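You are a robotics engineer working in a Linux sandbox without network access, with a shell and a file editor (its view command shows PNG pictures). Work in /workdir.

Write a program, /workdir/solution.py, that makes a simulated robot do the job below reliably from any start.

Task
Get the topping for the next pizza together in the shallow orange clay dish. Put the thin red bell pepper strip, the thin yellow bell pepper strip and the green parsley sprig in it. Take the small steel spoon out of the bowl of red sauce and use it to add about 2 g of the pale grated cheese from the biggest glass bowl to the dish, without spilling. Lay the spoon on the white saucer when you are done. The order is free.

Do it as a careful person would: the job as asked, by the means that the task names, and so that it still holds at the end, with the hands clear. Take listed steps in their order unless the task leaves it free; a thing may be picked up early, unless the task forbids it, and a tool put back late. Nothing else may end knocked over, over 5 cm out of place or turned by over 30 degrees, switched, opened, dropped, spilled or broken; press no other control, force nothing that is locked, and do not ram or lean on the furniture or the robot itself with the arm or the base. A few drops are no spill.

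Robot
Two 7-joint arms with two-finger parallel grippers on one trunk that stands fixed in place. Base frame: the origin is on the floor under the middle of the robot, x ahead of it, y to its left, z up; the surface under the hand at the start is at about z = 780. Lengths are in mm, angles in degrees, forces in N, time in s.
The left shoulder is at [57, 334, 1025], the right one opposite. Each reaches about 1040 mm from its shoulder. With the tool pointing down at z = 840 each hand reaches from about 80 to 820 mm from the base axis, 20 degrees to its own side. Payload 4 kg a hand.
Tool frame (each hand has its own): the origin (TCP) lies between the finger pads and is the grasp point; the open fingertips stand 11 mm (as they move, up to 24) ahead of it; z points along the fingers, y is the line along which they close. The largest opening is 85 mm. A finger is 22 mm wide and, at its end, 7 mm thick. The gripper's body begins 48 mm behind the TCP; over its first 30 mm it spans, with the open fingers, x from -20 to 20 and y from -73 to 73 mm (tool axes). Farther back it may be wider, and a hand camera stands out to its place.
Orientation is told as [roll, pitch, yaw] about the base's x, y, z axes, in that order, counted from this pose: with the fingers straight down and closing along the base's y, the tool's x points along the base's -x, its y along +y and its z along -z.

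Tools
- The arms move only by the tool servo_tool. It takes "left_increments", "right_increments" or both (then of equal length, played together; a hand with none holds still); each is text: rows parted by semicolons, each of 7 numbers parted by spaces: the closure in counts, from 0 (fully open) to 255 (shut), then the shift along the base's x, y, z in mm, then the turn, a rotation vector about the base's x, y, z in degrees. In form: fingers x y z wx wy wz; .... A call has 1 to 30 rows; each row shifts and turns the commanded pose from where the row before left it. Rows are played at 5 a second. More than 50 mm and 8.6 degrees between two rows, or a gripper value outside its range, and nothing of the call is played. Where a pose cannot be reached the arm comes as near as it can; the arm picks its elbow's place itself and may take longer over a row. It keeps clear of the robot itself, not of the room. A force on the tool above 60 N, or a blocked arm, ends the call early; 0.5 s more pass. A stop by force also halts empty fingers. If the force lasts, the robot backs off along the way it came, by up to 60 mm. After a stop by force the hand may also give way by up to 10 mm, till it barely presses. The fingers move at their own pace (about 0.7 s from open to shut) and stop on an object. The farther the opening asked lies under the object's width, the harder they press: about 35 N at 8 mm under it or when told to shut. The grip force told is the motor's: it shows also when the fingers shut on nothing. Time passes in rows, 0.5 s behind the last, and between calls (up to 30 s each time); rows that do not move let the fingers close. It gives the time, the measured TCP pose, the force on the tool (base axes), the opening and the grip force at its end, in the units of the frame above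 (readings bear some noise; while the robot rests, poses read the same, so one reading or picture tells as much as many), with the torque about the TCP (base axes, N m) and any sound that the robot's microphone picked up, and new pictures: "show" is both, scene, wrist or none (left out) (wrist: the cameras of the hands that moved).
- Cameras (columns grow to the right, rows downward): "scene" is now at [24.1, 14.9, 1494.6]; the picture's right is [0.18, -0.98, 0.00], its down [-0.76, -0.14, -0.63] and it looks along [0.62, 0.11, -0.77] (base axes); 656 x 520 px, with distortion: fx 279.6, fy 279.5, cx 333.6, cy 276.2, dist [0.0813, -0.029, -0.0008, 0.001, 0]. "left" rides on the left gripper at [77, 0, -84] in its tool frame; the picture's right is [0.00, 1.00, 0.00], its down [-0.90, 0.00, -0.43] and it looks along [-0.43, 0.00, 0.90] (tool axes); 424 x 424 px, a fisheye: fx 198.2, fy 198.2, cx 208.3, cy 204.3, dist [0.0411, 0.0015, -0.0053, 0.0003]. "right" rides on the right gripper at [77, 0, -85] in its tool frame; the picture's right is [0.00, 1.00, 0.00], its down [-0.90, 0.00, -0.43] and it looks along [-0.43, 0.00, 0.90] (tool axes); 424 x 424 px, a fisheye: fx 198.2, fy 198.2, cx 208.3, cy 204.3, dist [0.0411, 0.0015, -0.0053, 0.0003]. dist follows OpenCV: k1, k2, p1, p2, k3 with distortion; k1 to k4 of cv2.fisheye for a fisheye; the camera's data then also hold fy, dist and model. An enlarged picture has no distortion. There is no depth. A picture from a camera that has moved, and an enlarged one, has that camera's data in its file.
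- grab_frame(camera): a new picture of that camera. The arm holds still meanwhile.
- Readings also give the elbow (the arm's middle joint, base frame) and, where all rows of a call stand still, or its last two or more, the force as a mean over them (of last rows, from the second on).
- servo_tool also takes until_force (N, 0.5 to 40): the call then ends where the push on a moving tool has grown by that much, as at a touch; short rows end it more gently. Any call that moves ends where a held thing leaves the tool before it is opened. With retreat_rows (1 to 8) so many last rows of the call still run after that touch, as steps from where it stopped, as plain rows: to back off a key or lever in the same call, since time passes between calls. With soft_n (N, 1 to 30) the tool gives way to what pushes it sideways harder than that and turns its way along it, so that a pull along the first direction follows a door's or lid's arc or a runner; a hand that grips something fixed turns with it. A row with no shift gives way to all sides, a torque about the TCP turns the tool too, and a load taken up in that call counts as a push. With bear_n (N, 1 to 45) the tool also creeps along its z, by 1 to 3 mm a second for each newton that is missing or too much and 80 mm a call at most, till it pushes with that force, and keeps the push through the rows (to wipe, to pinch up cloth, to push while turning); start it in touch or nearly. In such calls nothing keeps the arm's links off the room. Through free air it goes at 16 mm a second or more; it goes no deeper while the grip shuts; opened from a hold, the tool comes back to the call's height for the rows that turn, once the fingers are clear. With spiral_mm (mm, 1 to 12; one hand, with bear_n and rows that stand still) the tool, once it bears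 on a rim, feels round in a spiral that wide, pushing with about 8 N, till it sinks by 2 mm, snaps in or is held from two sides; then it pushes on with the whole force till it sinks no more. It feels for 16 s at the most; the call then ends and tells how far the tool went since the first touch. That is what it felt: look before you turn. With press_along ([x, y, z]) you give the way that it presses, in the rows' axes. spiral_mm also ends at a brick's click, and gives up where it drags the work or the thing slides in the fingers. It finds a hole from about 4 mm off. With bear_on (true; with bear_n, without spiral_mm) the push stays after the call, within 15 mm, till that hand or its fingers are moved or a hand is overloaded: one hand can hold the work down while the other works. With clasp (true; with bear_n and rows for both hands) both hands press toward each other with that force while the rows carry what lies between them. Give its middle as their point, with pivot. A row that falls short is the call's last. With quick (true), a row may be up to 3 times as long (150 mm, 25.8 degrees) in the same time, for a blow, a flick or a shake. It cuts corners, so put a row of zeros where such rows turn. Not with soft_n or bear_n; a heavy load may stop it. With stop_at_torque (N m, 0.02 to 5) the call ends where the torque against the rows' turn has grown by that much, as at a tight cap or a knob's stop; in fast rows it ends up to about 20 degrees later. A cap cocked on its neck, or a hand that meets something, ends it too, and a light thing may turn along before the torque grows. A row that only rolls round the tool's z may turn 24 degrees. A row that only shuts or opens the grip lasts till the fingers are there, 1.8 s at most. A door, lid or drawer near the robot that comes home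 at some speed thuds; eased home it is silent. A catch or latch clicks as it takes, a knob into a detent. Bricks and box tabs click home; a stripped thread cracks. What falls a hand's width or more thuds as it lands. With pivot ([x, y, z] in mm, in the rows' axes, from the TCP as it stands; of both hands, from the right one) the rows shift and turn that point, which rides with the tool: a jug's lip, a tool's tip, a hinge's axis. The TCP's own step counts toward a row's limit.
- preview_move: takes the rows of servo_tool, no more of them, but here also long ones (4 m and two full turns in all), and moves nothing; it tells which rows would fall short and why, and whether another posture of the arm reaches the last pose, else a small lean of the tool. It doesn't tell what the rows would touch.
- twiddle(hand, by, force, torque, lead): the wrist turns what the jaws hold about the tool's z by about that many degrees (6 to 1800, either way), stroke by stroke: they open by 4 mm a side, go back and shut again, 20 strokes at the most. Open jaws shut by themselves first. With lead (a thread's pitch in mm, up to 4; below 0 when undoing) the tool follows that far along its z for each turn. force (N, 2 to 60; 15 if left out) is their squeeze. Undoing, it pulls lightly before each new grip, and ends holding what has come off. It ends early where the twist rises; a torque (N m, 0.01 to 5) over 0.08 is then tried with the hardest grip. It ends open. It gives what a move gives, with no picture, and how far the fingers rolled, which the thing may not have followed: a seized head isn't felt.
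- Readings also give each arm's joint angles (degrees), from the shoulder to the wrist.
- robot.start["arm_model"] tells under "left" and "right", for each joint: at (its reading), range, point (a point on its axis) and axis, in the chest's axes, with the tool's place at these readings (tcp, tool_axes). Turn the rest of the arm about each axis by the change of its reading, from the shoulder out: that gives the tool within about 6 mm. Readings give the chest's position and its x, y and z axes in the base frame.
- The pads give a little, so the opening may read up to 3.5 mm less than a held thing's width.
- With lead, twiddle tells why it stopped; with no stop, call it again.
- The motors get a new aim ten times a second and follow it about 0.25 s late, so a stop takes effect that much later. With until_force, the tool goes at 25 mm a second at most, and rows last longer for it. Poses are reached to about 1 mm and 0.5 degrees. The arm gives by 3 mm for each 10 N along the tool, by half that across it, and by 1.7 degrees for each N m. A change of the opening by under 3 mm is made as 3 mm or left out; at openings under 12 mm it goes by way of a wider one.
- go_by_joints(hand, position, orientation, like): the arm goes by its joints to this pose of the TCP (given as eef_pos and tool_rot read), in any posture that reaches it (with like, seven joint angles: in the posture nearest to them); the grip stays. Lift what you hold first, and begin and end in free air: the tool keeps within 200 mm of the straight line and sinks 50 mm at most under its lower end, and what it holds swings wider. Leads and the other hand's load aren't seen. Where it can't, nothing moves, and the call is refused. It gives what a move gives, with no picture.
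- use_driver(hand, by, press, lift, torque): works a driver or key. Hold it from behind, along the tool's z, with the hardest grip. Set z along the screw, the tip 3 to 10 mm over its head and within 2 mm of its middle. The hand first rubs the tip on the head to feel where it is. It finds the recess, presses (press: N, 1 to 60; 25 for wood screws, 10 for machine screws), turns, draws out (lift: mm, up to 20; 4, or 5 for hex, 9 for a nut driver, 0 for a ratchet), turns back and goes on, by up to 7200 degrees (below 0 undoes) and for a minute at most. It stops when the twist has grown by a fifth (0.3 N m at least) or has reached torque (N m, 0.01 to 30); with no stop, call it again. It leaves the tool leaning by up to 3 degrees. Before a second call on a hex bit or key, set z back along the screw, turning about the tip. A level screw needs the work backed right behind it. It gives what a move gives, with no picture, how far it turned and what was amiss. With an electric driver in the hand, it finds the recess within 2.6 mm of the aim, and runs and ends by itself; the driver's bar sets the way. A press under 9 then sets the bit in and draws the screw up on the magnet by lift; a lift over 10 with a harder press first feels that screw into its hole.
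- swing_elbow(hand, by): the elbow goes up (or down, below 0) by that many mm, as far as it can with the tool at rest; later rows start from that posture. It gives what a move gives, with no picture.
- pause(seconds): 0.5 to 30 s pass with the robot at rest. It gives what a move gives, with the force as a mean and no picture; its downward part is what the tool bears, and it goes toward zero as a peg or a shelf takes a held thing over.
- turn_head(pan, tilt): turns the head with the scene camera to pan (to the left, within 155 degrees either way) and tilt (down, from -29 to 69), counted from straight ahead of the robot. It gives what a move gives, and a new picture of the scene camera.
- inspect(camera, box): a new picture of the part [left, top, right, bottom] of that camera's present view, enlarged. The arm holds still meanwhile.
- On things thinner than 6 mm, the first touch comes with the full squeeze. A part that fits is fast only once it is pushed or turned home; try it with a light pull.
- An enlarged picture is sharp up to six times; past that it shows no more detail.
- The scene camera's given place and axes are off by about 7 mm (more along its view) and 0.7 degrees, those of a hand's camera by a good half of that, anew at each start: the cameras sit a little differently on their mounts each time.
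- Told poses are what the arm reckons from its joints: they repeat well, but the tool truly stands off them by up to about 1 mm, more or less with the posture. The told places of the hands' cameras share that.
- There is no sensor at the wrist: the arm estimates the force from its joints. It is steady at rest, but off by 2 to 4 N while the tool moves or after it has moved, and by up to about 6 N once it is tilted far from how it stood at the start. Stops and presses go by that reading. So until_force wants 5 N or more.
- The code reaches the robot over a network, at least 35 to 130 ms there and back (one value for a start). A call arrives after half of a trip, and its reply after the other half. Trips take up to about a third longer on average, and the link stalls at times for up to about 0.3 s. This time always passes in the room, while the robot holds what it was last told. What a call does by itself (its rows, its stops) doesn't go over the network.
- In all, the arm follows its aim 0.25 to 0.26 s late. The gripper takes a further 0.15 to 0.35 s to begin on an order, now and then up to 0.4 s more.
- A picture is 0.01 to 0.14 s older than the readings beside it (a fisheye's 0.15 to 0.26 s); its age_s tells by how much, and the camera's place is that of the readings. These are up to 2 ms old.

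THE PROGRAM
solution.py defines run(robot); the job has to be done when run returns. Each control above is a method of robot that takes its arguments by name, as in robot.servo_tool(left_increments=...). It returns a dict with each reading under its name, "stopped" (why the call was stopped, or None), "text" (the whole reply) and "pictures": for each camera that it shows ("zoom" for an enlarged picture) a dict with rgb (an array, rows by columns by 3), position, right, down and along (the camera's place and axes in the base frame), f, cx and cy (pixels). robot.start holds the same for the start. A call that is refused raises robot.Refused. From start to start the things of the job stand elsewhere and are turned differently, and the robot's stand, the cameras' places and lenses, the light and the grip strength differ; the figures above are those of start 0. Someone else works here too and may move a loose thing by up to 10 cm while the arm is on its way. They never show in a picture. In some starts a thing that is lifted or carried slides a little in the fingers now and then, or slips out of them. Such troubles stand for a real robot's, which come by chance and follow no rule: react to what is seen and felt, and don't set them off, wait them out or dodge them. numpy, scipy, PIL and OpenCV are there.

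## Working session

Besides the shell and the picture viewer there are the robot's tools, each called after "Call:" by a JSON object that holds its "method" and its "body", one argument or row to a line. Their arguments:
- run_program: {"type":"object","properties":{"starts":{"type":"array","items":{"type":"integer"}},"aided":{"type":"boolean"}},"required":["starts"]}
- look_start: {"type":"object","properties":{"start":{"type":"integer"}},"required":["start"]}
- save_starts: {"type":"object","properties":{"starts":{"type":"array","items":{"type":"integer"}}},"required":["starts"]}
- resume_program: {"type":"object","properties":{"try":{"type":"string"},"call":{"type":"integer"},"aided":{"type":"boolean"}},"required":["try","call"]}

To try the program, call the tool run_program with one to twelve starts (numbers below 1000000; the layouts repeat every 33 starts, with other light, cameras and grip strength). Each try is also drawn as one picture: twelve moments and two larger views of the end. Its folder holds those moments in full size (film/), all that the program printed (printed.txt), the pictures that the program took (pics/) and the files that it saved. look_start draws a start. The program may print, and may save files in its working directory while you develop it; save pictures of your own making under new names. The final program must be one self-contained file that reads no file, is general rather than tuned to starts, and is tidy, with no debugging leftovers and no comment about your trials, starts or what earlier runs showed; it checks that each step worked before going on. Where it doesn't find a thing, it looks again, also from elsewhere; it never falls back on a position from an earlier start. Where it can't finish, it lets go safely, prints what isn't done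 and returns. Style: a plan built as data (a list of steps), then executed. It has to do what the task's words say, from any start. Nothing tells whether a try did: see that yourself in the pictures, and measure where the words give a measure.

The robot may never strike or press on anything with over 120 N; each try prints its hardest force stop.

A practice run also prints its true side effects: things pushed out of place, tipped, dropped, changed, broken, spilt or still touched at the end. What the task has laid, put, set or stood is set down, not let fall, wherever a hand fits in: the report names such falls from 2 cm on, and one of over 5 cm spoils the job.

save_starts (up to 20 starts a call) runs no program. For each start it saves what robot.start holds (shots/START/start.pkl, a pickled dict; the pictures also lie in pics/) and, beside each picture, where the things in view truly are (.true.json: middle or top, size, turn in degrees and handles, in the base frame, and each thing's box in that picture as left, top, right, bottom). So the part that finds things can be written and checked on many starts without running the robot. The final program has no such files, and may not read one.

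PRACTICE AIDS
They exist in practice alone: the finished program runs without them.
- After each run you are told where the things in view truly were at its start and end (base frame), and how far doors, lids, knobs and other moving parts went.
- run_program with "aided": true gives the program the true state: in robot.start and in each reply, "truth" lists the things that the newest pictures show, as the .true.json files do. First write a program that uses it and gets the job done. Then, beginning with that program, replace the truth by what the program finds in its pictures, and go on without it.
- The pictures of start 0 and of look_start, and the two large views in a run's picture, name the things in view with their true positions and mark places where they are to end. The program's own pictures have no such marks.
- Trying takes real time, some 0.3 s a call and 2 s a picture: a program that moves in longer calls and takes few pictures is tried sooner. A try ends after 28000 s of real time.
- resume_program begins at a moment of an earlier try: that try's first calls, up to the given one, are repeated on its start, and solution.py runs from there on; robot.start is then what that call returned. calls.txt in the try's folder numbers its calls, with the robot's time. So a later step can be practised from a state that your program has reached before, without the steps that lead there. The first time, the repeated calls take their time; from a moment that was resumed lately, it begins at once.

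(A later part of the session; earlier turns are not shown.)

View /tmp/m.png

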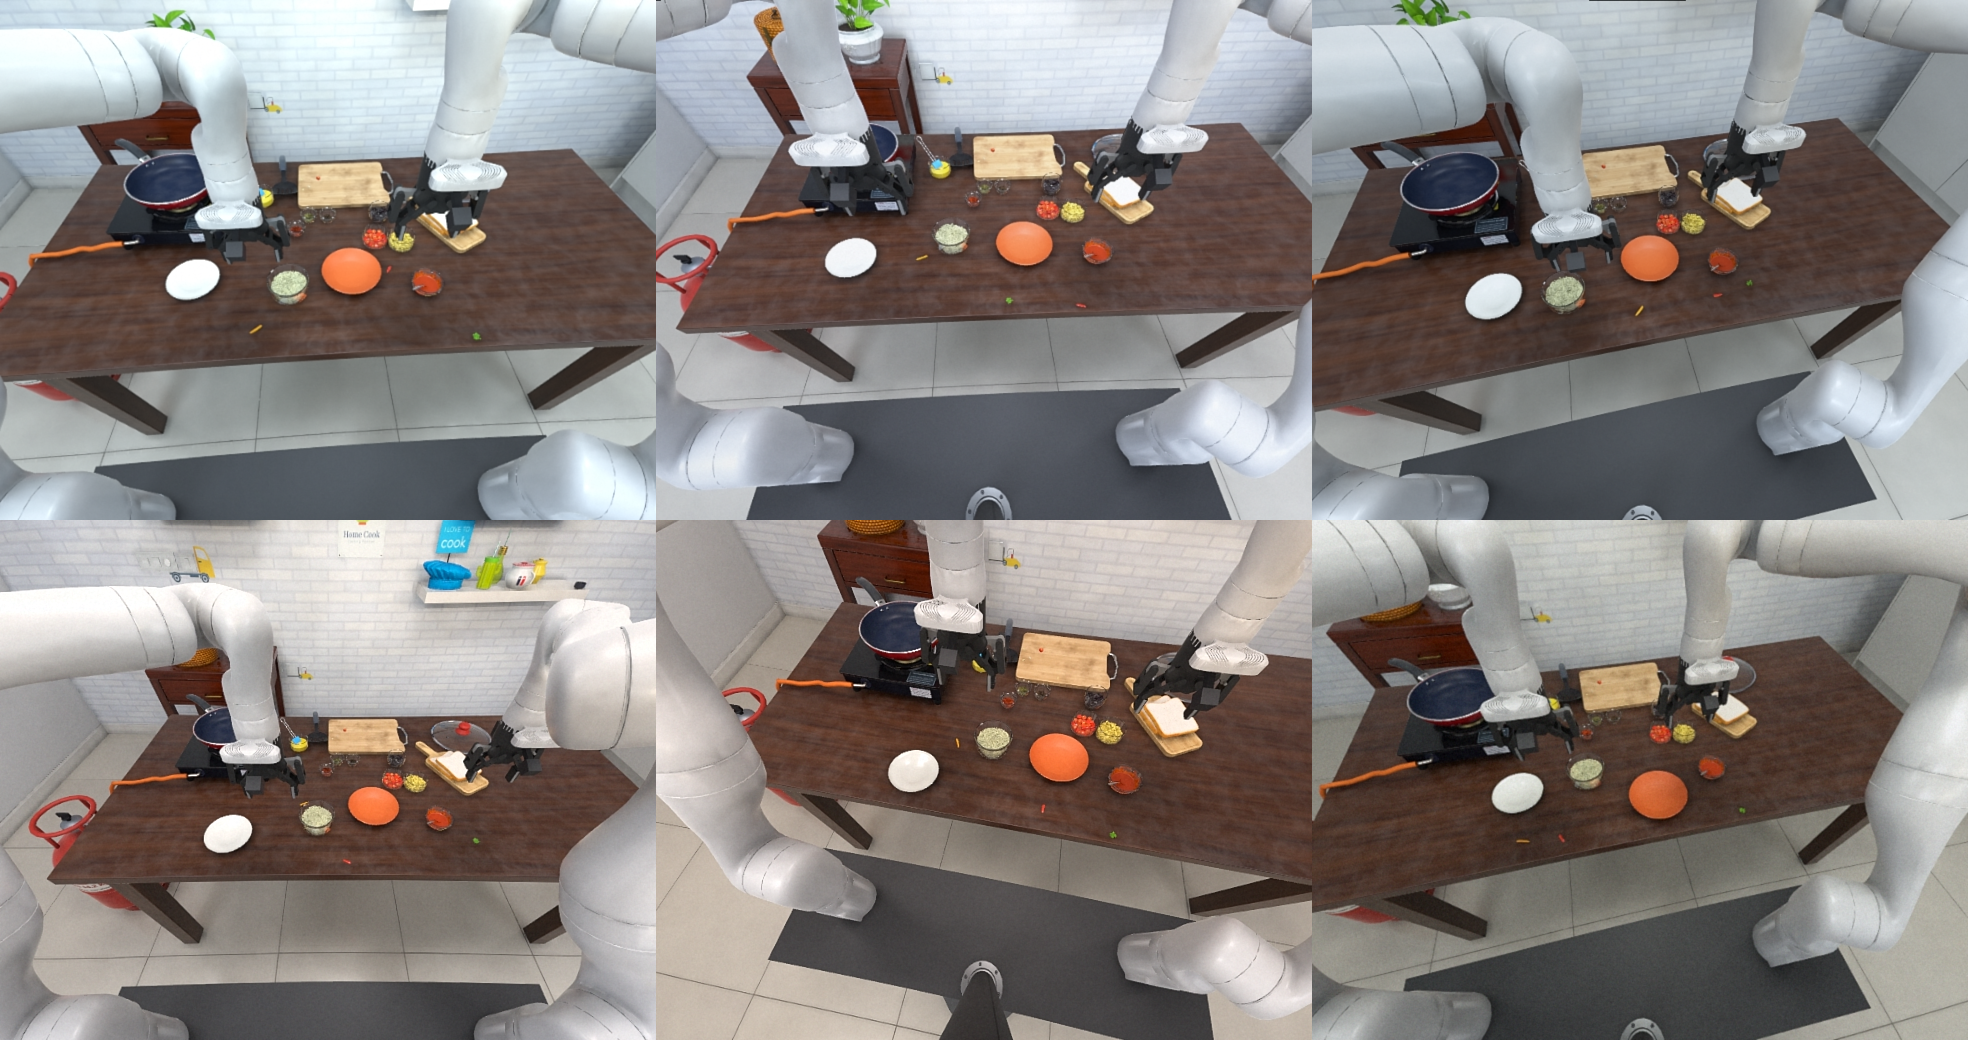

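```bash
cd /workdir; mkdir -p dev; cat > dev/base.py <<'E'
import math, json, pickle
import numpy as np, cv2
from scipy.spatial.transform import Rotation as Rot
R0=np.diag([-1.,1.,-1.])
def Rz(a): return Rot.from_euler('z',a,degrees=True).as_matrix()
def Ry(a): return Rot.from_euler('y',a,degrees=True).as_matrix()
def Rx(a): return Rot.from_euler('x',a,degrees=True).as_matrix()
class B:
    def __init__(s,robot):
        s.r=robot; s.last=robot.start; s.g={'left':0,'right':0}; s.n=0
    def pose(s,h):
        return np.array(s.last[h+'_eef_pos'],float), Rot.from_euler('xyz',s.last[h+'_tool_rot'],degrees=True).as_matrix()@R0
    def rows(s,h,rows,**k):
        for i in range(0,len(rows),30):
            t=';'.join('%d %.2f %.2f %.2f %.3f %.3f %.3f'%tuple(r) for r in rows[i:i+30])
            s.last=s.r.servo_tool(**{h+'_increments':t},**k)
            if s.last['stopped']: print('STOPPED',s.last['stopped']); break
        return s.last
    def go(s,h,p,R=None,step=35,turn=7,hold=0,**k):
        p0,Ra=s.pose(h)
        R=Ra if R is None else R
        d=np.array(p,float)-p0; w=Rot.from_matrix(R@Ra.T).as_rotvec(degrees=True)
        n=max(1,math.ceil(np.linalg.norm(d)/step),math.ceil(np.linalg.norm(w)/turn))
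        return s.rows(h,[[s.g[h],*(d/n),*(w/n)]]*n+[[s.g[h],0,0,0,0,0,0]]*hold,**k)
    def grip(s,h,c,n=1,**k):
        s.g[h]=c
        return s.rows(h,[[c,0,0,0,0,0,0]]*n,**k)
    def say(s,h,tag=''):
        L=s.last
        print(tag,'t',L['time_s'],L[h+'_eef_pos'],L[h+'_tool_rot'],'F',L[h+'_contact_force'],'w',L[h+'_grip_width'],'gf',L[h+'_grip_force'],'J',L[h+'_joint angles'],L['stopped'])
    def truth(s,name,L=None):
        return [t for t in (L or s.r.start)['truth'] if t['name']==name and 'centre' in t]
def project(c,P):
    d=np.atleast_2d(np.array(P,float))-c['position']
    x,y,z=d@c['right'],d@c['down'],d@c['along']
    m=c.get('model'); k=c.get('dist')
    if m=='fisheye':
        r=np.hypot(x,y)+1e-9; t=np.arctan2(r,z); td=t*(1+k[0]*t**2+k[1]*t**4+k[2]*t**6+k[3]*t**8)
        a,b=x/r*td,y/r*td
    else:
        a,b=x/z,y/z
        if k is not None:
            r2=a*a+b*b; f=1+k[0]*r2+k[1]*r2**2+k[4]*r2**3
            a,b=a*f+2*k[2]*a*b+k[3]*(r2+2*a*a),b*f+k[2]*(r2+2*b*b)+2*k[3]*a*b
    return np.stack([c['cx']+c['f']*a,c['cy']+c.get('fy',c['f'])*b],-1)
def zoom(b,cam,c,P,half):
    u,v=project(c,P)[0]
    return b.r.inspect(camera=cam,box=[int(u-half),int(v-half),int(u+half),int(v+half)])
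E
cat > dev/e1.py <<'E'
def run(robot):
    b=B(robot)
    print(type(robot.start['truth']), str(robot.start['truth'])[:600])
    sc=robot.start['pictures']['scene']
    r=zoom(b,'scene',sc,[518,-324,806],40)
    print({k:(v if k!='rgb' else v.shape) for k,v in r['pictures']['zoom'].items()}); print(r.keys()); print(r['text'])
    zoom(b,'scene',sc,[450,-30,780],50)
    r=b.go('right',[520,-325,930],R0,show='wrist'); b.say('right'); print(r['text'])
    zoom(b,'right',r['pictures']['right'],[518,-324,806],70)
    r=b.go('right',[520,-325,900],Rz(-54)@R0,show='wrist'); b.say('right')
    zoom(b,'right',r['pictures']['right'],[518,-324,806],80)
    r=b.go('right',[520,-325,900],Rz(36)@R0,show='wrist'); b.say('right')
    zoom(b,'right',r['pictures']['right'],[518,-324,806],80)
    r=b.go('left',[511,73,920],R0,show='wrist'); b.say('left')
    zoom(b,'left',r['pictures']['left'],[511,73,820],80)
    r=b.go('left',[398,-5,920],R0); r=b.go('left',[398,-5,840],R0,show='wrist'); b.say('left')
    zoom(b,'left',r['pictures']['left'],[398,-5,784],35)
    r=b.go('left',[384,206,860],R0,show='wrist'); b.say('left')
    zoom(b,'left',r['pictures']['left'],[384,206,784],35)
    for c in (0,64,128,160,192,220,240,255):
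        b.grip('left',c); b.say('left',c)
    robot.grab_frame(camera='left')
E
cat dev/base.py dev/e1.py > solution.py
```

```text
(no output)
```

Call:
{"method": "run_program", "body": {
  "starts": [0],
  "aided": true
}}

```text
start 0: the program ran to its end; ended at 24 s after 24 calls; force stops 0; side effects: none; picture: runs/002_start0/film.png
truly, at the start (base frame, mm): bell pepper strip middle [384.0, 206.0, 782.0], turned -28.0 degrees; clay dish middle [590.0, -140.0, 793.0], turned -90.0 degrees; bell pepper strip middle [486.0, -59.0, 782.0], turned 100.0 degrees; parsley sprig middle [398.0, -5.0, 784.0], turned -61.0 degrees; small spoon middle [518.0, -324.0, 806.0], turned 126.0 degrees; grated cheese bowl middle [511.0, 73.0, 807.0], turned -55.0 degrees; saucer top [506.0, 334.0, 784.0], turned 150.0 degrees; pizza sauce bowl middle [530.0, -340.0, 799.0], turned 90.0 degrees; diced tomato bowl middle [721.0, -228.0, 799.0], turned -90.0 degrees; sweetcorn bowl middle [705.0, -306.0, 799.0], turned -90.0 degrees; saucer middle [506.0, 334.0, 788.0], turned 150.0 degrees; olive bowl middle [828.0, -255.0, 803.0], turned -90.0 degrees; pizza seasoning bowl middle [830.0, -85.0, 795.0], turned -90.0 degrees; chilli flake bowl middle [773.0, 18.0, 795.0], turned -90.0 degrees; bread slice middle [776.0, -476.0, 813.0]
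truly, at the end (base frame, mm): bell pepper strip middle [384.0, 206.0, 782.0], turned -28.0 degrees; clay dish middle [590.0, -140.0, 793.0], turned -90.0 degrees; bell pepper strip middle [486.0, -59.0, 782.0], turned 100.0 degrees; parsley sprig middle [398.0, -5.0, 784.0], turned -61.0 degrees; small spoon middle [518.0, -324.0, 806.0], turned 126.0 degrees; grated cheese bowl middle [511.0, 73.0, 807.0], turned -55.0 degrees; saucer top [506.0, 334.0, 784.0], turned 150.0 degrees; pizza sauce bowl middle [530.0, -340.0, 799.0], turned 90.0 degrees; saucer middle [506.0, 334.0, 788.0], turned 150.0 degrees; sweetcorn bowl middle [705.0, -306.0, 799.0], turned -90.0 degrees; diced tomato bowl middle [721.0, -228.0, 799.0], turned -90.0 degrees; bread slice middle [776.0, -476.0, 813.0]; serving board middle [814.0, -444.0, 788.0], turned -61.0 degrees; bread slice middle [794.0, -458.0, 800.0]; olive bowl middle [828.0, -255.0, 803.0], turned -90.0 degrees; pizza seasoning bowl middle [830.0, -85.0, 795.0], turned -90.0 degrees
13.4, 201.2, 1080.1]
left_tool_rot: [0.0, 0.1, 0.1]
left_contact_force: [0.0, 0.1, 0.1]
left_ft_torque: [0.0, 0.0, 0.0]
left_grip_width: 85.2
left_grip_force: 0.0
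left_joint angles: [-33.1, 27.9, -82.3, 88.7, 27.6, 87.7, 130.5]
left_elbow: [214.0, 444.1, 1400.0]
right_eef_pos: [520.4, -324.5, 930.0]
right_tool_rot: [0.1, -0.1, 0.1]
right_contact_force: [-1.4, 0.2, -1.5]
right_ft_torque: [-0.08, -0.28, 0.01]
right_grip_width: 85.2
right_grip_force: 0.1
right_joint angles: [-34.3, 39.7, -58.6, 92.6, 35.9, 68.2, 147.9]
right_elbow: [274.0, -485.9, 1352.0]
right joints allow a turn about the tool's z of: [360.0, -50.0]
chest position: [-0.0, 0.0, 1024.9]
chest axes: [[1.0, 0.0, 0.0], [0.0, 1.0, 0.0], [0.0, 0.0, 1.0]]
head pan, tilt: [10.5, 50.7]
 t 4.1 [519.2, -325.5, 899.9] [-0.3, 0.1, -54.0] F [-1.3, -0.6, -0.7] w 85.2 gf 0.1 J [-26.4, 36.2, -42.6, 95.3, 27.7, 59.7, 101.0] None
 t 7.5 [520.9, -325.3, 899.6] [0.2, 0.0, 36.2] F [-0.2, 0.7, -0.5] w 85.2 gf 0.1 J [-37.7, 48.8, -68.9, 94.7, 47.6, 71.1, 174.6] None
 t 9.7 [511.0, 73.1, 919.2] [0.1, 0.2, 0.0] F [0.5, 0.6, -0.9] w 85.2 gf 0.2 J [-1.2, 49.2, -61.4, 80.8, 43.3, 75.5, 117.6] None
 t 12.4 [398.2, -5.7, 839.8] [-0.3, 0.1, 0.1] F [-0.3, 1.3, 2.0] w 85.2 gf 0.1 J [11.9, 50.4, -57.0, 95.9, 47.4, 60.9, 95.8] None
 t 14.6 [384.2, 207.1, 860.9] [-0.1, -0.1, 0.0] F [0.0, 0.0, 0.0] w 85.2 gf 0.1 J [-24.4, 39.2, -66.6, 119.2, 46.4, 53.2, 111.5] None
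0 t 15.5 [384.5, 206.6, 860.9] [0.0, 0.0, 0.0] F [0.0, -0.2, 0.2] w 85.2 gf 0.1 J [-24.1, 39.3, -66.5, 119.0, 46.4, 53.4, 111.4] None
64 t 16.7 [384.5, 206.6, 860.9] [0.0, 0.0, 0.0] F [0.0, -0.2, 0.1] w 64.4 gf 0.0 J [-24.1, 39.3, -66.5, 119.0, 46.4, 53.4, 111.4] None
128 t 18.1 [384.5, 206.6, 860.9] [0.0, 0.0, 0.0] F [0.1, -0.3, 0.0] w 42.4 gf 0.0 J [-24.1, 39.3, -66.5, 119.0, 46.4, 53.4, 111.4] None
160 t 19.3 [384.5, 206.6, 860.9] [0.0, 0.0, 0.0] F [0.1, -0.2, 0.1] w 31.2 gf 0.0 J [-24.1, 39.3, -66.5, 119.0, 46.4, 53.4, 111.4] None
192 t 20.5 [384.5, 206.6, 860.9] [0.0, 0.0, 0.0] F [0.0, -0.2, 0.0] w 21.2 gf 0.1 J [-24.1, 39.3, -66.5, 119.0, 46.4, 53.4, 111.4] None
220 t 21.7 [384.5, 206.6, 860.9] [0.0, 0.0, 0.0] F [0.1, -0.2, 0.0] w 11.2 gf 0.1 J [-24.1, 39.3, -66.5, 119.0, 46.4, 53.4, 111.4] None
240 t 22.9 [384.5, 206.6, 860.9] [0.0, 0.0, 0.0] F [0.0, -0.2, 0.0] w 4.8 gf 0.0 J [-24.1, 39.3, -66.5, 119.0, 46.4, 53.4, 111.4] None
255 t 23.9 [384.5, 206.6, 860.9] [0.0, 0.0, 0.0] F [0.0, -0.2, 0.0] w 0.0 gf 28.0 J [-24.1, 39.3, -66.5, 119.0, 46.4, 53.4, 111.4] None
```

```bash
cd /workdir; ls -R runs/002_start0; head -c 2500 runs/002_start0/printed.txt; cat runs/002_start0/calls.txt | cut -c1-200; cat > mont.py <<'E'
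import sys
from PIL import Image, ImageDraw
out,cols,size=sys.argv[1],int(sys.argv[2]),int(sys.argv[3])
fs=sys.argv[4:]
ims=[]
for f in fs:
    m=Image.open(f).convert('RGB'); k=size/max(m.size); m=m.resize((int(m.size[0]*k),int(m.size[1]*k)),Image.LANCZOS)
    ImageDraw.Draw(m).text((3,3),'/'.join(f.split('/')[-3:]).replace('/pics',''),fill=(0,255,255)); ims.append(m)
h=max(m.size[1] for m in ims)
W=Image.new('RGB',(size*min(cols,len(ims)),h*((len(ims)+cols-1)//cols)))
for i,m in enumerate(ims): W.paste(m,((i%cols)*size,(i//cols)*h))
W.save(out)
E
python3 mont.py /tmp/m.png 4 480 $(ls runs/002_start0/pics/*.png | grep -v 000_)
```

```text
runs/002_start0:
calls.txt
film
film.png
pics
printed.txt
solution.py

runs/002_start0/film:
00_0s.png
01_0s.png
02_7s.png
03_7s.png
04_13s.png
05_13s.png
06_18s.png
07_18s.png
08_24s.png
09_24s.png
10_24s.png
11_24s.png

runs/002_start0/pics:
000_left.json
000_left.png
000_right.json
000_right.png
000_scene.json
000_scene.png
001_zoom.json
001_zoom.png
002_zoom.json
002_zoom.png
003_right.json
003_right.png
004_zoom.json
004_zoom.png
005_right.json
005_right.png
006_zoom.json
006_zoom.png
007_right.json
007_right.png
009_zoom.json
009_zoom.png
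010_left.json
010_left.png
011_zoom.json
011_zoom.png
013_left.json
013_left.png
014_zoom.json
014_zoom.png
016_left.json
016_left.png
017_zoom.json
017_zoom.png
028_left.json
028_left.png
<class 'list'> [{'name': 'bell pepper strip', 'centre': [384.0, 206.0, 782.0], 'size': [32.0, 6.0, 5.0], 'yaw': -28.0, 'tilt': 0, 'foot_top_z': [780.0, 785.0]}, {'name': 'clay dish', 'centre': [590.0, -140.0, 793.0], 'size': [168.0, 164.0, 26.0], 'yaw': -90.0, 'tilt': 0, 'foot_top_z': [780.0, 806.0]}, {'name': 'bell pepper strip', 'centre': [486.0, -59.0, 782.0], 'size': [23.0, 6.0, 5.0], 'yaw': 100.0, 'tilt': 0, 'foot_top_z': [780.0, 785.0]}, {'name': 'parsley sprig', 'centre': [398.0, -5.0, 784.0], 'size': [16.0, 18.0, 8.0], 'yaw': -61.0, 'tilt': 0, 'foot_top_z': [780.0, 788.0]}, {'name': 'small spoon', 'c
{'position': array([  24.1,   14.9, 1494.6]), 'right': array([ 0.1817, -0.9834,  0.    ]), 'down': array([-0.7613, -0.1406, -0.633 ]), 'along': array([ 0.6225,  0.115 , -0.7742]), 'f': 1850.0, 'cx': -641.2, 'cy': 14.2, 'age_s': 0.044, 'rgb': (521, 656, 3)}
dict_keys(['stopped', 'text', '6.62 times; it has an f, cx and cy of its own', 'truth', 'pictures'])
6.62 times; it has an f, cx and cy of its own
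 t 1.8 [520.4, -324.5, 930.0] [0.1, -0.1, 0.1] F [-1.4, 0.2, -1.5] w 85.2 gf 0.1 J [-34.3, 39.7, -58.6, 92.6, 35.9, 68.2, 147.9] None
time_s: 1.8
left_eef_pos: [413.4, 201.2, 1080.1]
left_tool_rot: [0.0, 0.1, 0.1]
left_contact_force: [0.0, 0.1, 0.1]
left_ft_torque: [0.0, 0.0, 0.0]
left_grip_width: 85.2
left_grip_force: 0.0
left_joint angles: [-33.1, 27.9, -82.3, 88.7, 27.6, 87.7, 130.5]
left_elbow: [214.0, 444.1, 1400.0]
right_eef_pos: [520.4, -324.5, 930.0]
right_tool_rot: [0.1, -0.1, 0.1]
right_contact_force: [-1.4, 0.2, -1.5]
right_ft_torque: [-0.08, -0.28, 0.01]
right_grip_width: 85.2
right_grip_force: 0.1
right_joint angles: [-34.3, 39.7, -58.6, 92.6, 35.9, 68.2, 147.9]
right_elbow: [274.0, -485.9, 1352.0]
right joints allow a turn about the tool's z of: [360.0, -50.0]
chest position: [-0.0, 0.0, 1024.9]
chest axes: [[1.0, 0.0, 0.0], [0.0, 1.0, 0.0], [0.0, 0.0, 1.0]]
head pan, tilt: [10.5, 50.7]
 t 4.1 [519.2, -325.5, 899.9] [-0.3, 0.1, -54.0] F [-1.3, -0.6, -0.7] w 85.2 gf 0.1 J [-26.4, 36.2, -42.6, 95.3, 27.7, 59.7, 101.0] None
 t 7.5 [520.9, -325.3, 899.6] [0.2, 0.0, 36.2] F [-0.2, 0.7, -0.5] w 85.2 gf 0.1 J [-37.7, 48.8, -68.9, 94.7, 47.6, 71.1, 174.6] None
 t 9.7 [511.0, 73.1, 919.2] [0.1, 0.2, 0.0] F [0.5, 0.6, -0.9] w 85.2 gf 0.2 J [-1.2, 49.2, -61.4, 80.8, 43.3, 75.5, 117.6] None
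 t 12.4 [398.2, -5.7, 839.8] [-0.3, 0.1, 0.1] F [-0.3, 1.3, 2.0] w 85.2 gf 0.1 J [11.9, 50.4, -57.0, 95.9, 47.4, 60.9, 95.8] None
 t 14.6 [384.2, 207.1, 860.9] [-0.1,1 0.1 s inspect
2 0.2 s inspect
3 1.8 s servo_tool
4 1.9 s inspect
5 4.1 s servo_tool
6 4.2 s inspect
7 7.5 s servo_tool
8 7.6 s inspect
9 9.7 s servo_tool
10 9.8 s inspect
11 11.2 s servo_tool
12 12.4 s servo_tool
13 12.5 s inspect
14 14.6 s servo_tool
15 14.7 s inspect
16 15.5 s servo_tool
17 16.7 s servo_tool
18 18.1 s servo_tool
19 19.3 s servo_tool
20 20.5 s servo_tool
21 21.7 s servo_tool
22 22.9 s servo_tool
23 23.9 s servo_tool
24 24.1 s grab_frame
```

View /tmp/m.png

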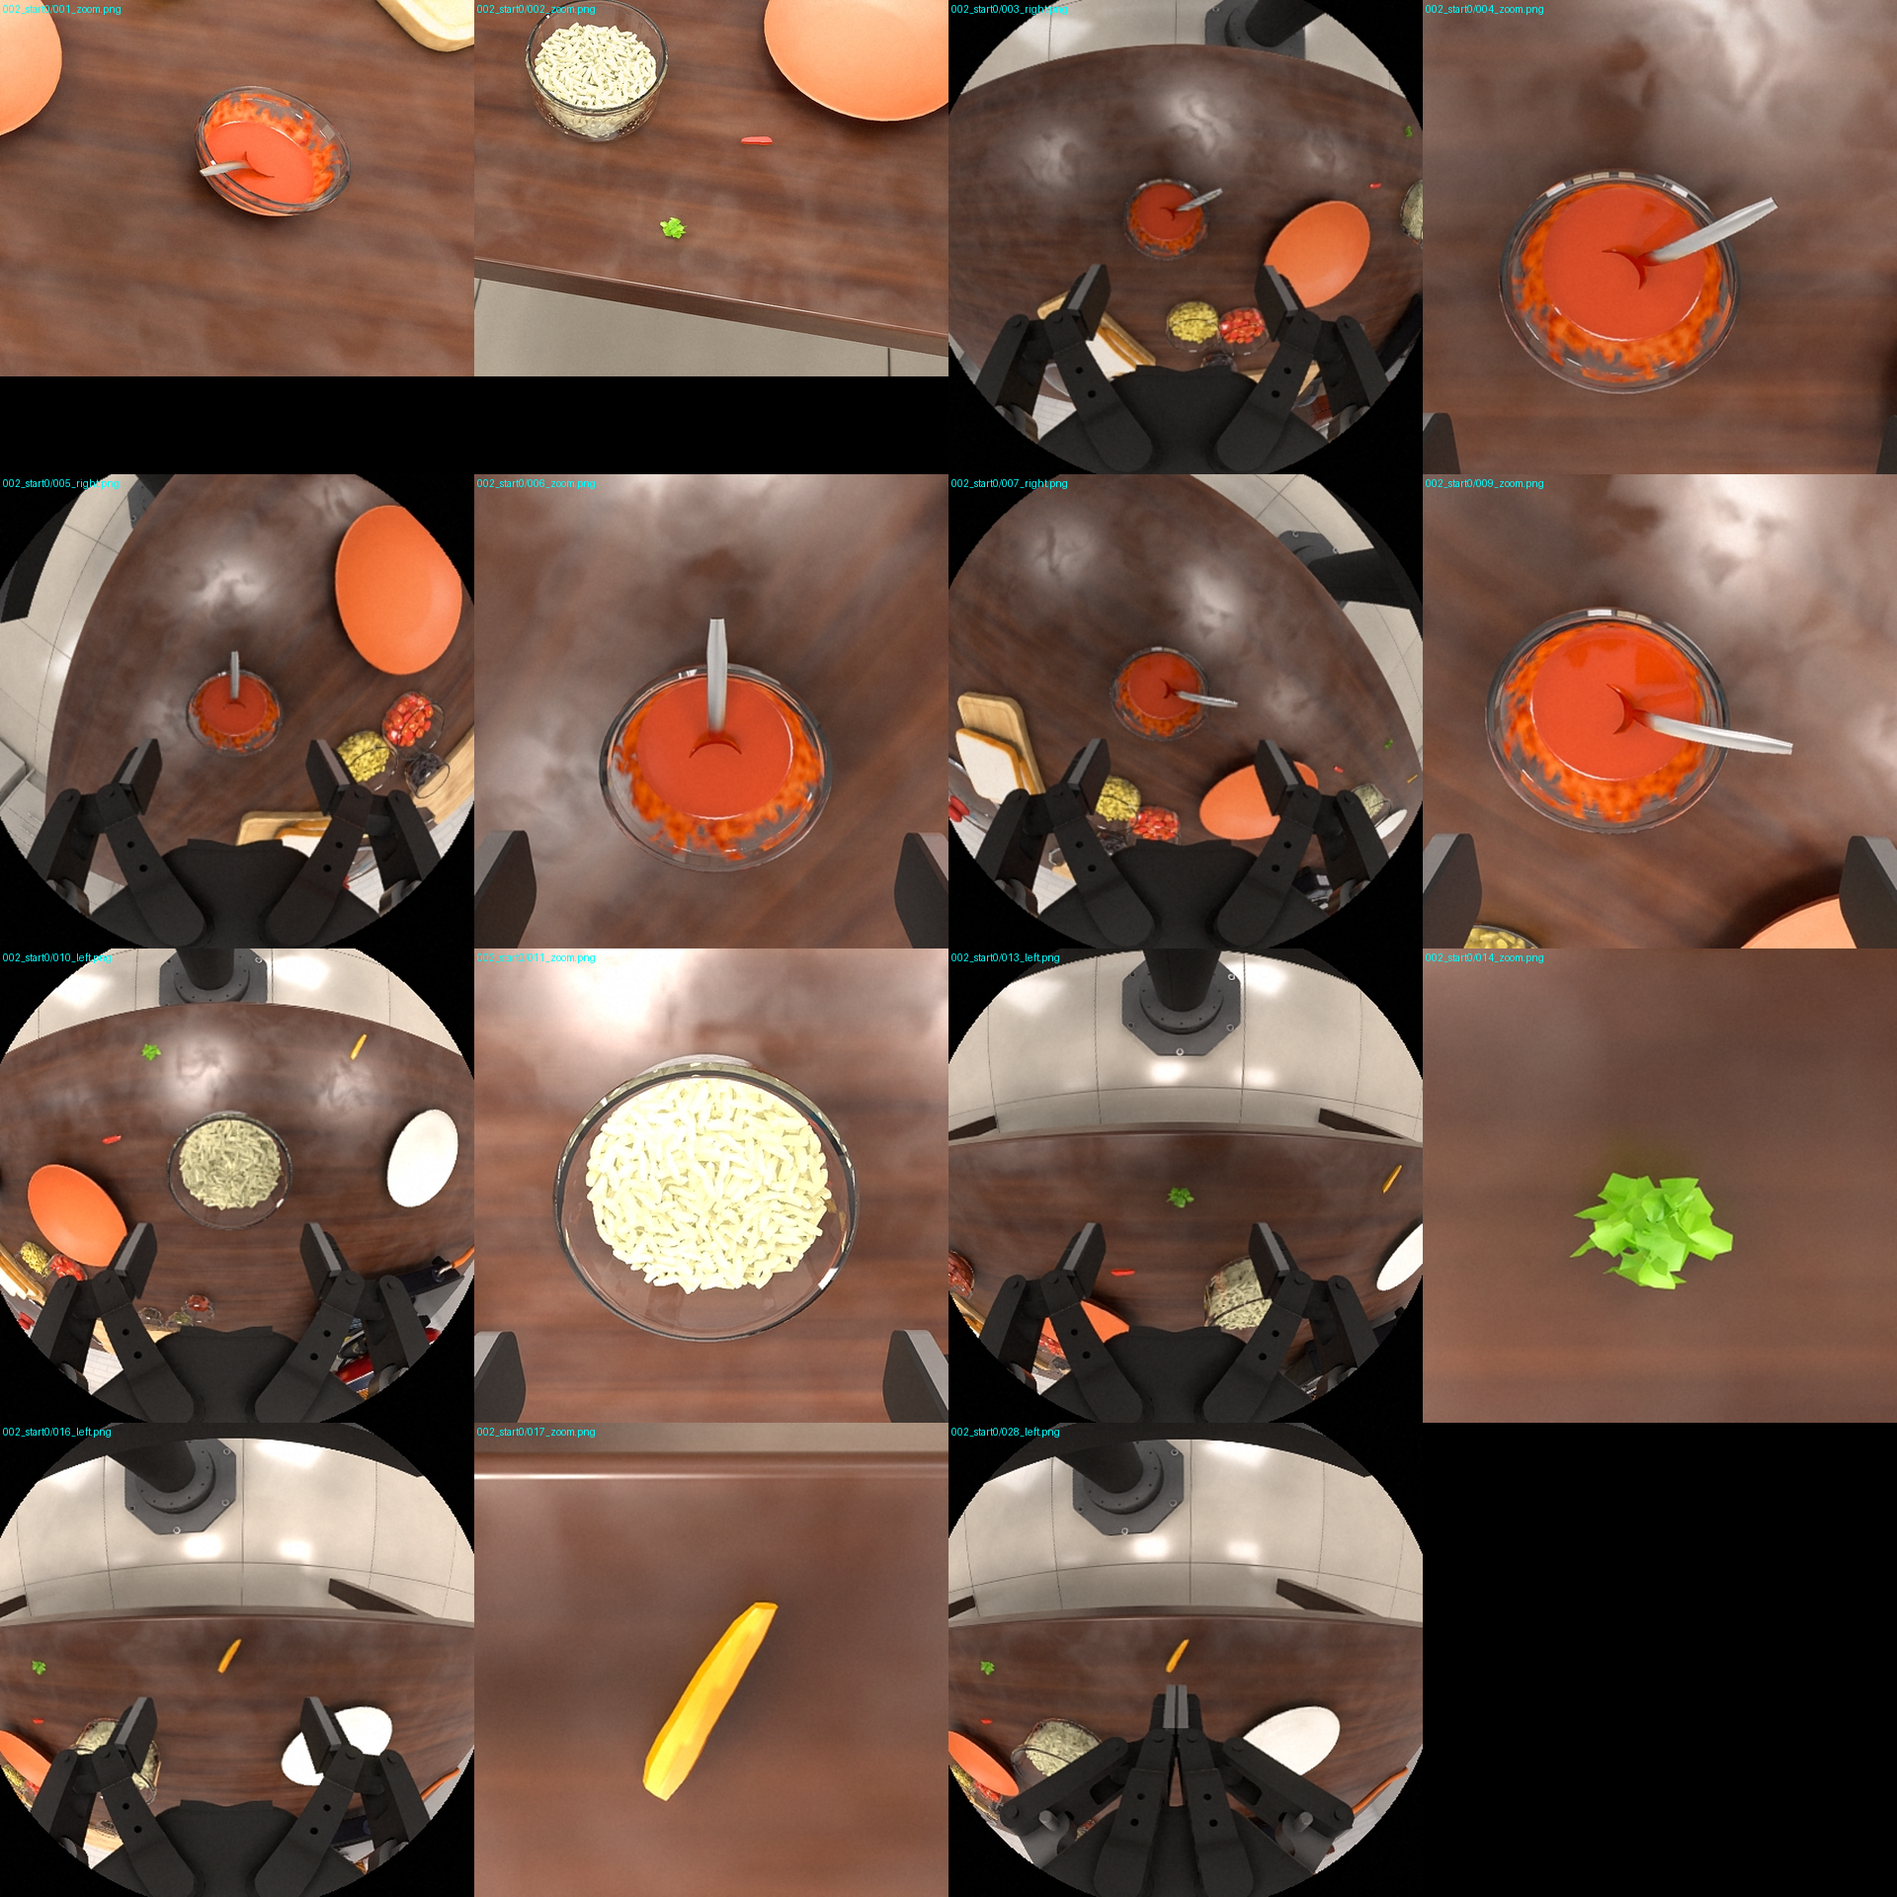

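```bash
cd /workdir; python3 mont.py /tmp/m.png 2 848 runs/002_start0/pics/{004,006,009,011}_zoom.png; cat runs/002_start0/pics/{004,006,009,011}_zoom.json; python3 -c "
from PIL import Image
print(Image.open('runs/002_start0/pics/004_zoom.png').size)"
```

```text
{"position": [442.3, -323.5, 1014.9], "right": [-0.0003, 1.0, -0.0], "down": [0.9015, 0.0003, 0.4326], "along": [0.4326, 0.0001, -0.9015], "f": 541.7, "cx": 216.1, "cy": 276.9, "age_s": 0.182}{"position": [473.7, -262.2, 985.6], "right": [0.8084, 0.5886, -0.0044], "down": [0.5326, -0.7283, 0.4312], "along": [0.2505, -0.351, -0.9022], "f": 468.1, "cx": 212.7, "cy": 238.7, "age_s": 0.186}{"position": [458.4, -369.4, 984.9], "right": [-0.5883, 0.8086, 0.0026], "down": [0.7308, 0.5303, 0.4297], "along": [0.3462, 0.2547, -0.903], "f": 467.5, "cx": 209.8, "cy": 241.6, "age_s": 0.182}{"position": [433.7, 72.8, 1003.0], "right": [-0.0006, 1.0, 0.0], "down": [0.9031, 0.0005, 0.4296], "along": [0.4296, 0.0003, -0.9031], "f": 468.1, "cx": 215.7, "cy": 238.8, "age_s": 0.203}(424, 424)
```

View /tmp/m.png

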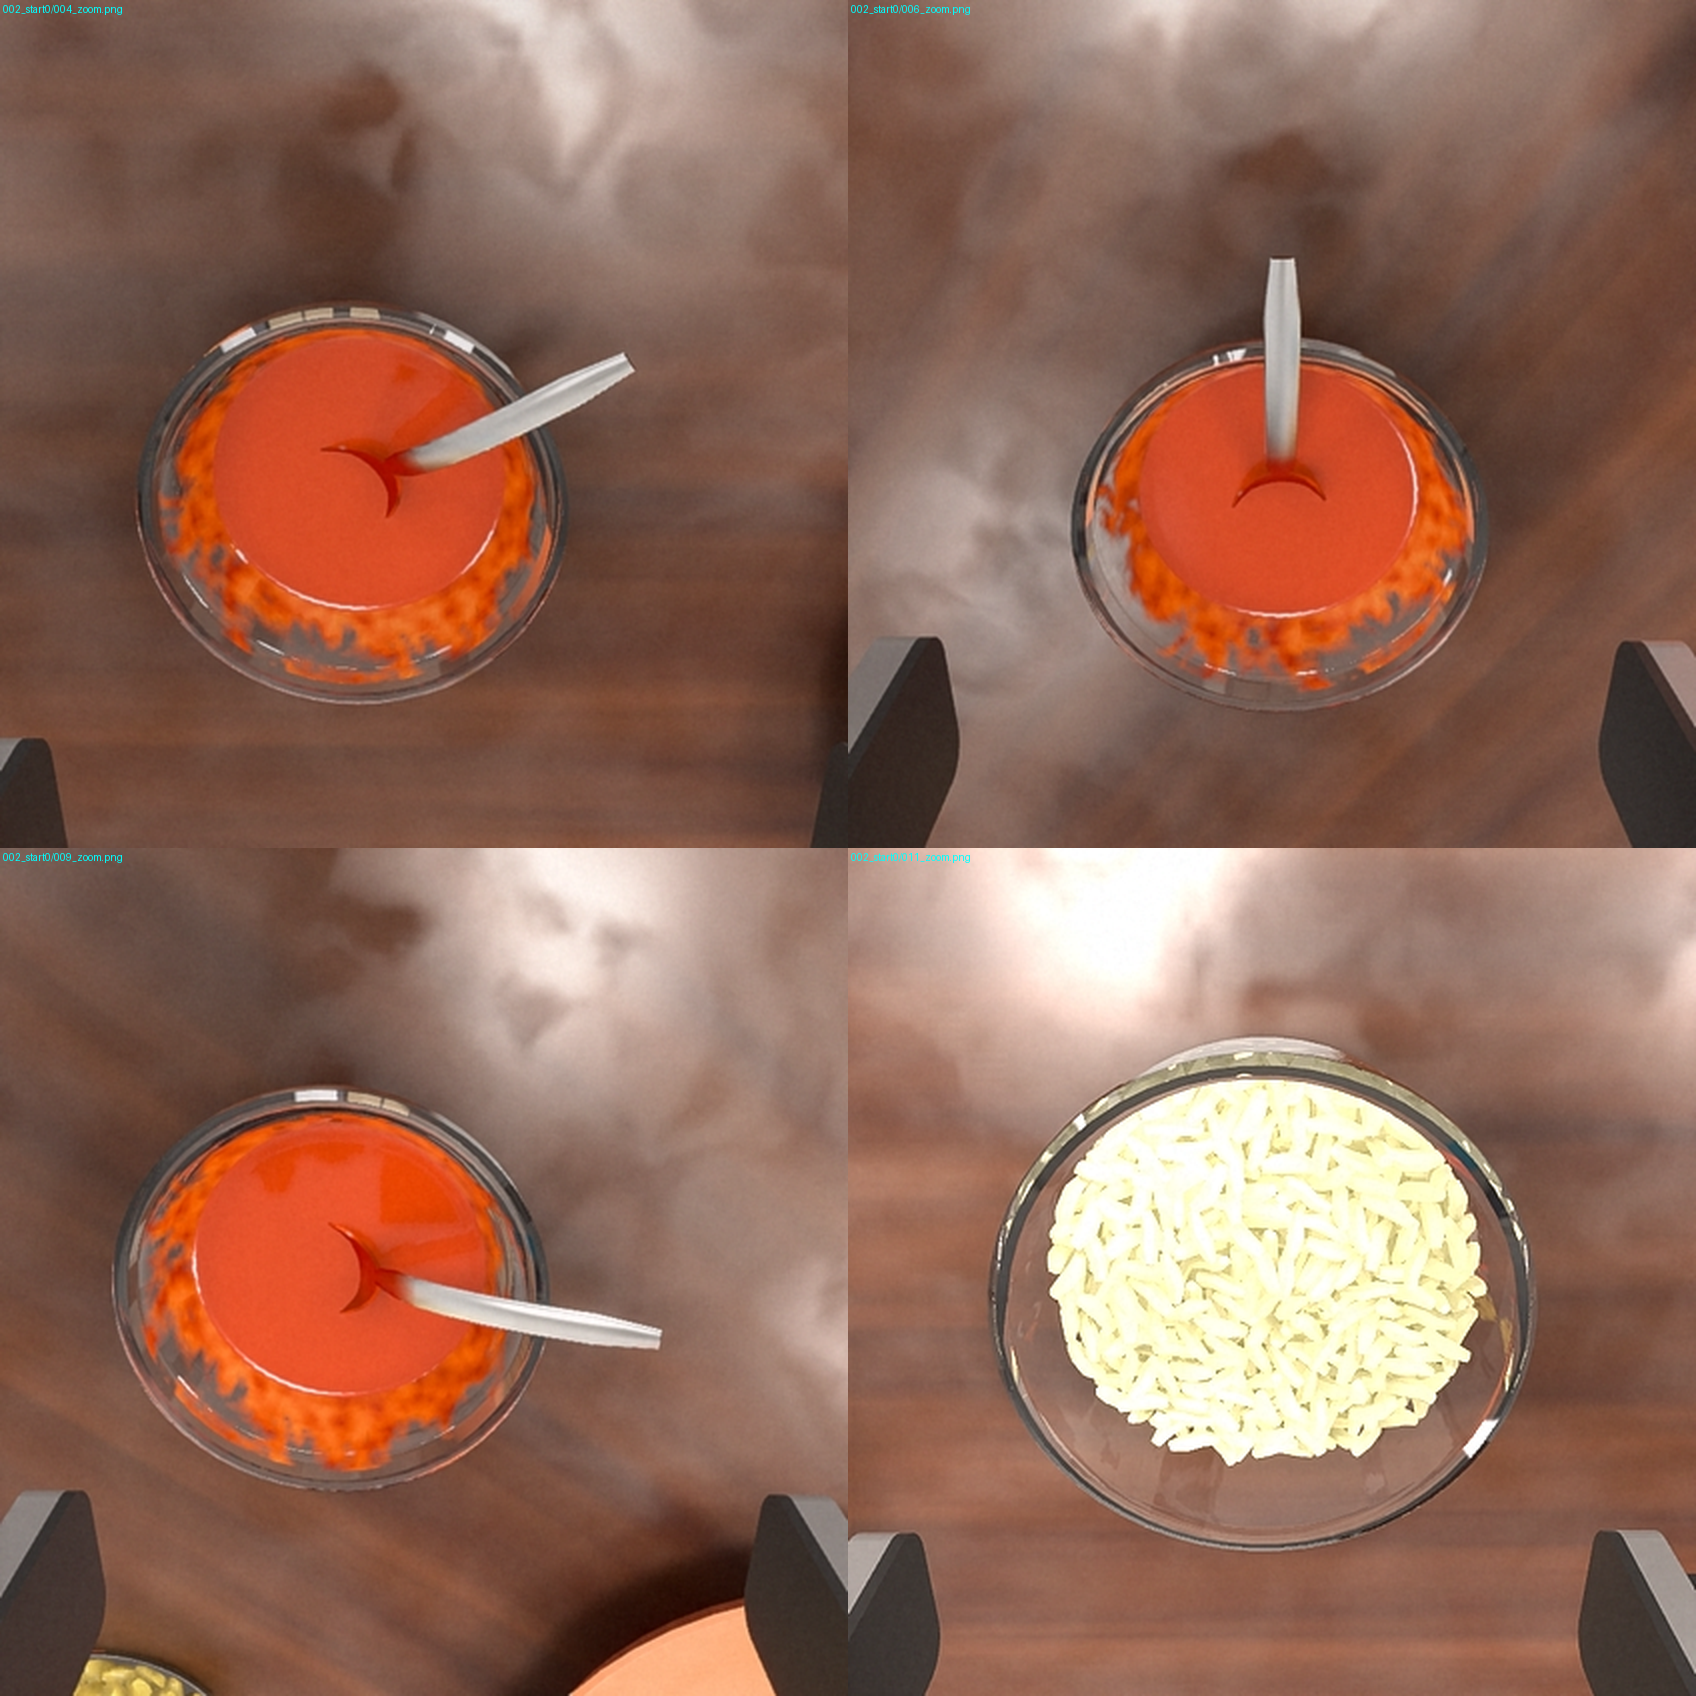

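```bash
cd /workdir; cat > tri.py <<'E'
import json,numpy as np
def cam(f):
    c=json.load(open(f)); return {k:(np.array(v) if isinstance(v,list) else v) for k,v in c.items()}
def ray(c,u,v):
    d=c['along']+c['right']*(u-c['cx'])/c['f']+c['down']*(v-c['cy'])/c['f']; return d/np.linalg.norm(d)
def tri(obs):
    A=np.zeros((3,3));b=np.zeros(3)
    for c,u,v in obs:
        d=ray(c,u,v);M=np.eye(3)-np.outer(d,d);A+=M;b+=M@c['position']
    p=np.linalg.solve(A,b)
    return p.round(1),[round(float(np.linalg.norm(np.cross(p-c['position'],ray(c,u,v)))),2) for c,u,v in obs]
E
python3 - <<'E'
from tri import *
a,b,c=[cam(f'runs/002_start0/pics/{i}_zoom.json') for i in('004','006','009')]
print('end',tri([(a,630/2,362/2),(b,(1282-848)/2,258/2),(c,661/2,(1339-848)/2)]))
print('neck',tri([(a,405/2,462/2),(b,(1280-848)/2,458/2),(c,400/2,(1290-848)/2)]))
print('horn1',tri([(a,320/2,449/2),(b,(1232-848)/2,507/2),(c,328/2,(1222-848)/2)]))
print('horn2',tri([(a,388/2,519/2),(b,(1328-848)/2,502/2),(c,338/2,(1315-848)/2)]))
E
```

```text
end (array([ 493.6, -289.1,  830.7]), [0.12, 0.67, 0.78])
neck (array([ 522. , -328.2,  805.3]), [0.89, 0.41, 0.55])
horn1 (array([ 522.1, -347.2,  796.7]), [0.25, 0.78, 0.86])
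horn2 (array([ 538.9, -333.2,  796.4]), [0.2, 0.95, 0.75])
```

```bash
cd /workdir; cat >> dev/base.py <<'E'
def lean(az,a):
    """tool x along azimuth az (horizontal), fingers leaning forward by a"""
    u=np.array([math.cos(math.radians(az)),math.sin(math.radians(az)),0]); up=np.array([0,0,1.])
    c,s=math.cos(math.radians(a)),math.sin(math.radians(a))
    z=-up*c+u*s; x=u*c+up*s
    return np.stack([x,np.cross(z,x),z],1)
def rpy(R): return list(Rot.from_matrix(R@R0.T).as_euler('xyz',degrees=True))
E
cat > dev/e2.py <<'E'
def run(robot):
    b=B(robot)
    az=-54; u=lean(az,0)[:,0]
    R=lean(az,30)
    end=np.array([493.6,-289.1,830.7])
    tip=end+16*u+[0,0,-10.7]; tcp=tip-24*R[:,2]
    b.go('right',[420,-520,1050],R0); b.say('right')
    b.g['left']=170
    b.go('left',[450,0,1020],R0); b.say('left')
    for k in range(1,7):
        b.go('left',[450,0,1020],Rz(-39*k)@R0); b.say('left')
    b.go('left',tcp-90*R[:,2]+[0,0,40],R); b.say('left')
    r=b.go('left',tcp-50*R[:,2],R,show='both'); b.say('left')
    zoom(b,'left',r['pictures']['left'],end,70)
    r=b.go('left',tcp-20*R[:,2],R,step=10); b.say('left')
    r=b.go('left',tcp,R,step=5,until_force=8,show='wrist'); b.say('left'); print(tcp)
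    zoom(b,'left',r['pictures']['left'],end,70)
    r=b.grip('left',255,show='wrist'); b.say('left')
    zoom(b,'left',r['pictures']['left'],end,70)
    r=b.go('left',tcp+[0,0,25],R,step=5,show='wrist'); b.say('left')
    r=b.go('left',tcp+[0,0,70],R,step=10,show='both'); b.say('left')
    zoom(b,'left',r['pictures']['left'],end+[0,0,50]+50*u,70)
    print(b.truth('small spoon',r))
E
cat dev/base.py dev/e2.py > solution.py
cat > last.sh <<'E'
#!/bin/bash
# montage of the pictures of the newest run
d=$(ls -d runs/* | sort | tail -1); echo $d
python3 mont.py /tmp/m.png ${1:-4} ${2:-480} $(ls $d/pics/*.png | grep -v /000_ | grep -E "${3:-.}" | tail -${4:-16})
E
chmod +x last.sh
```

```text
(no output)
```

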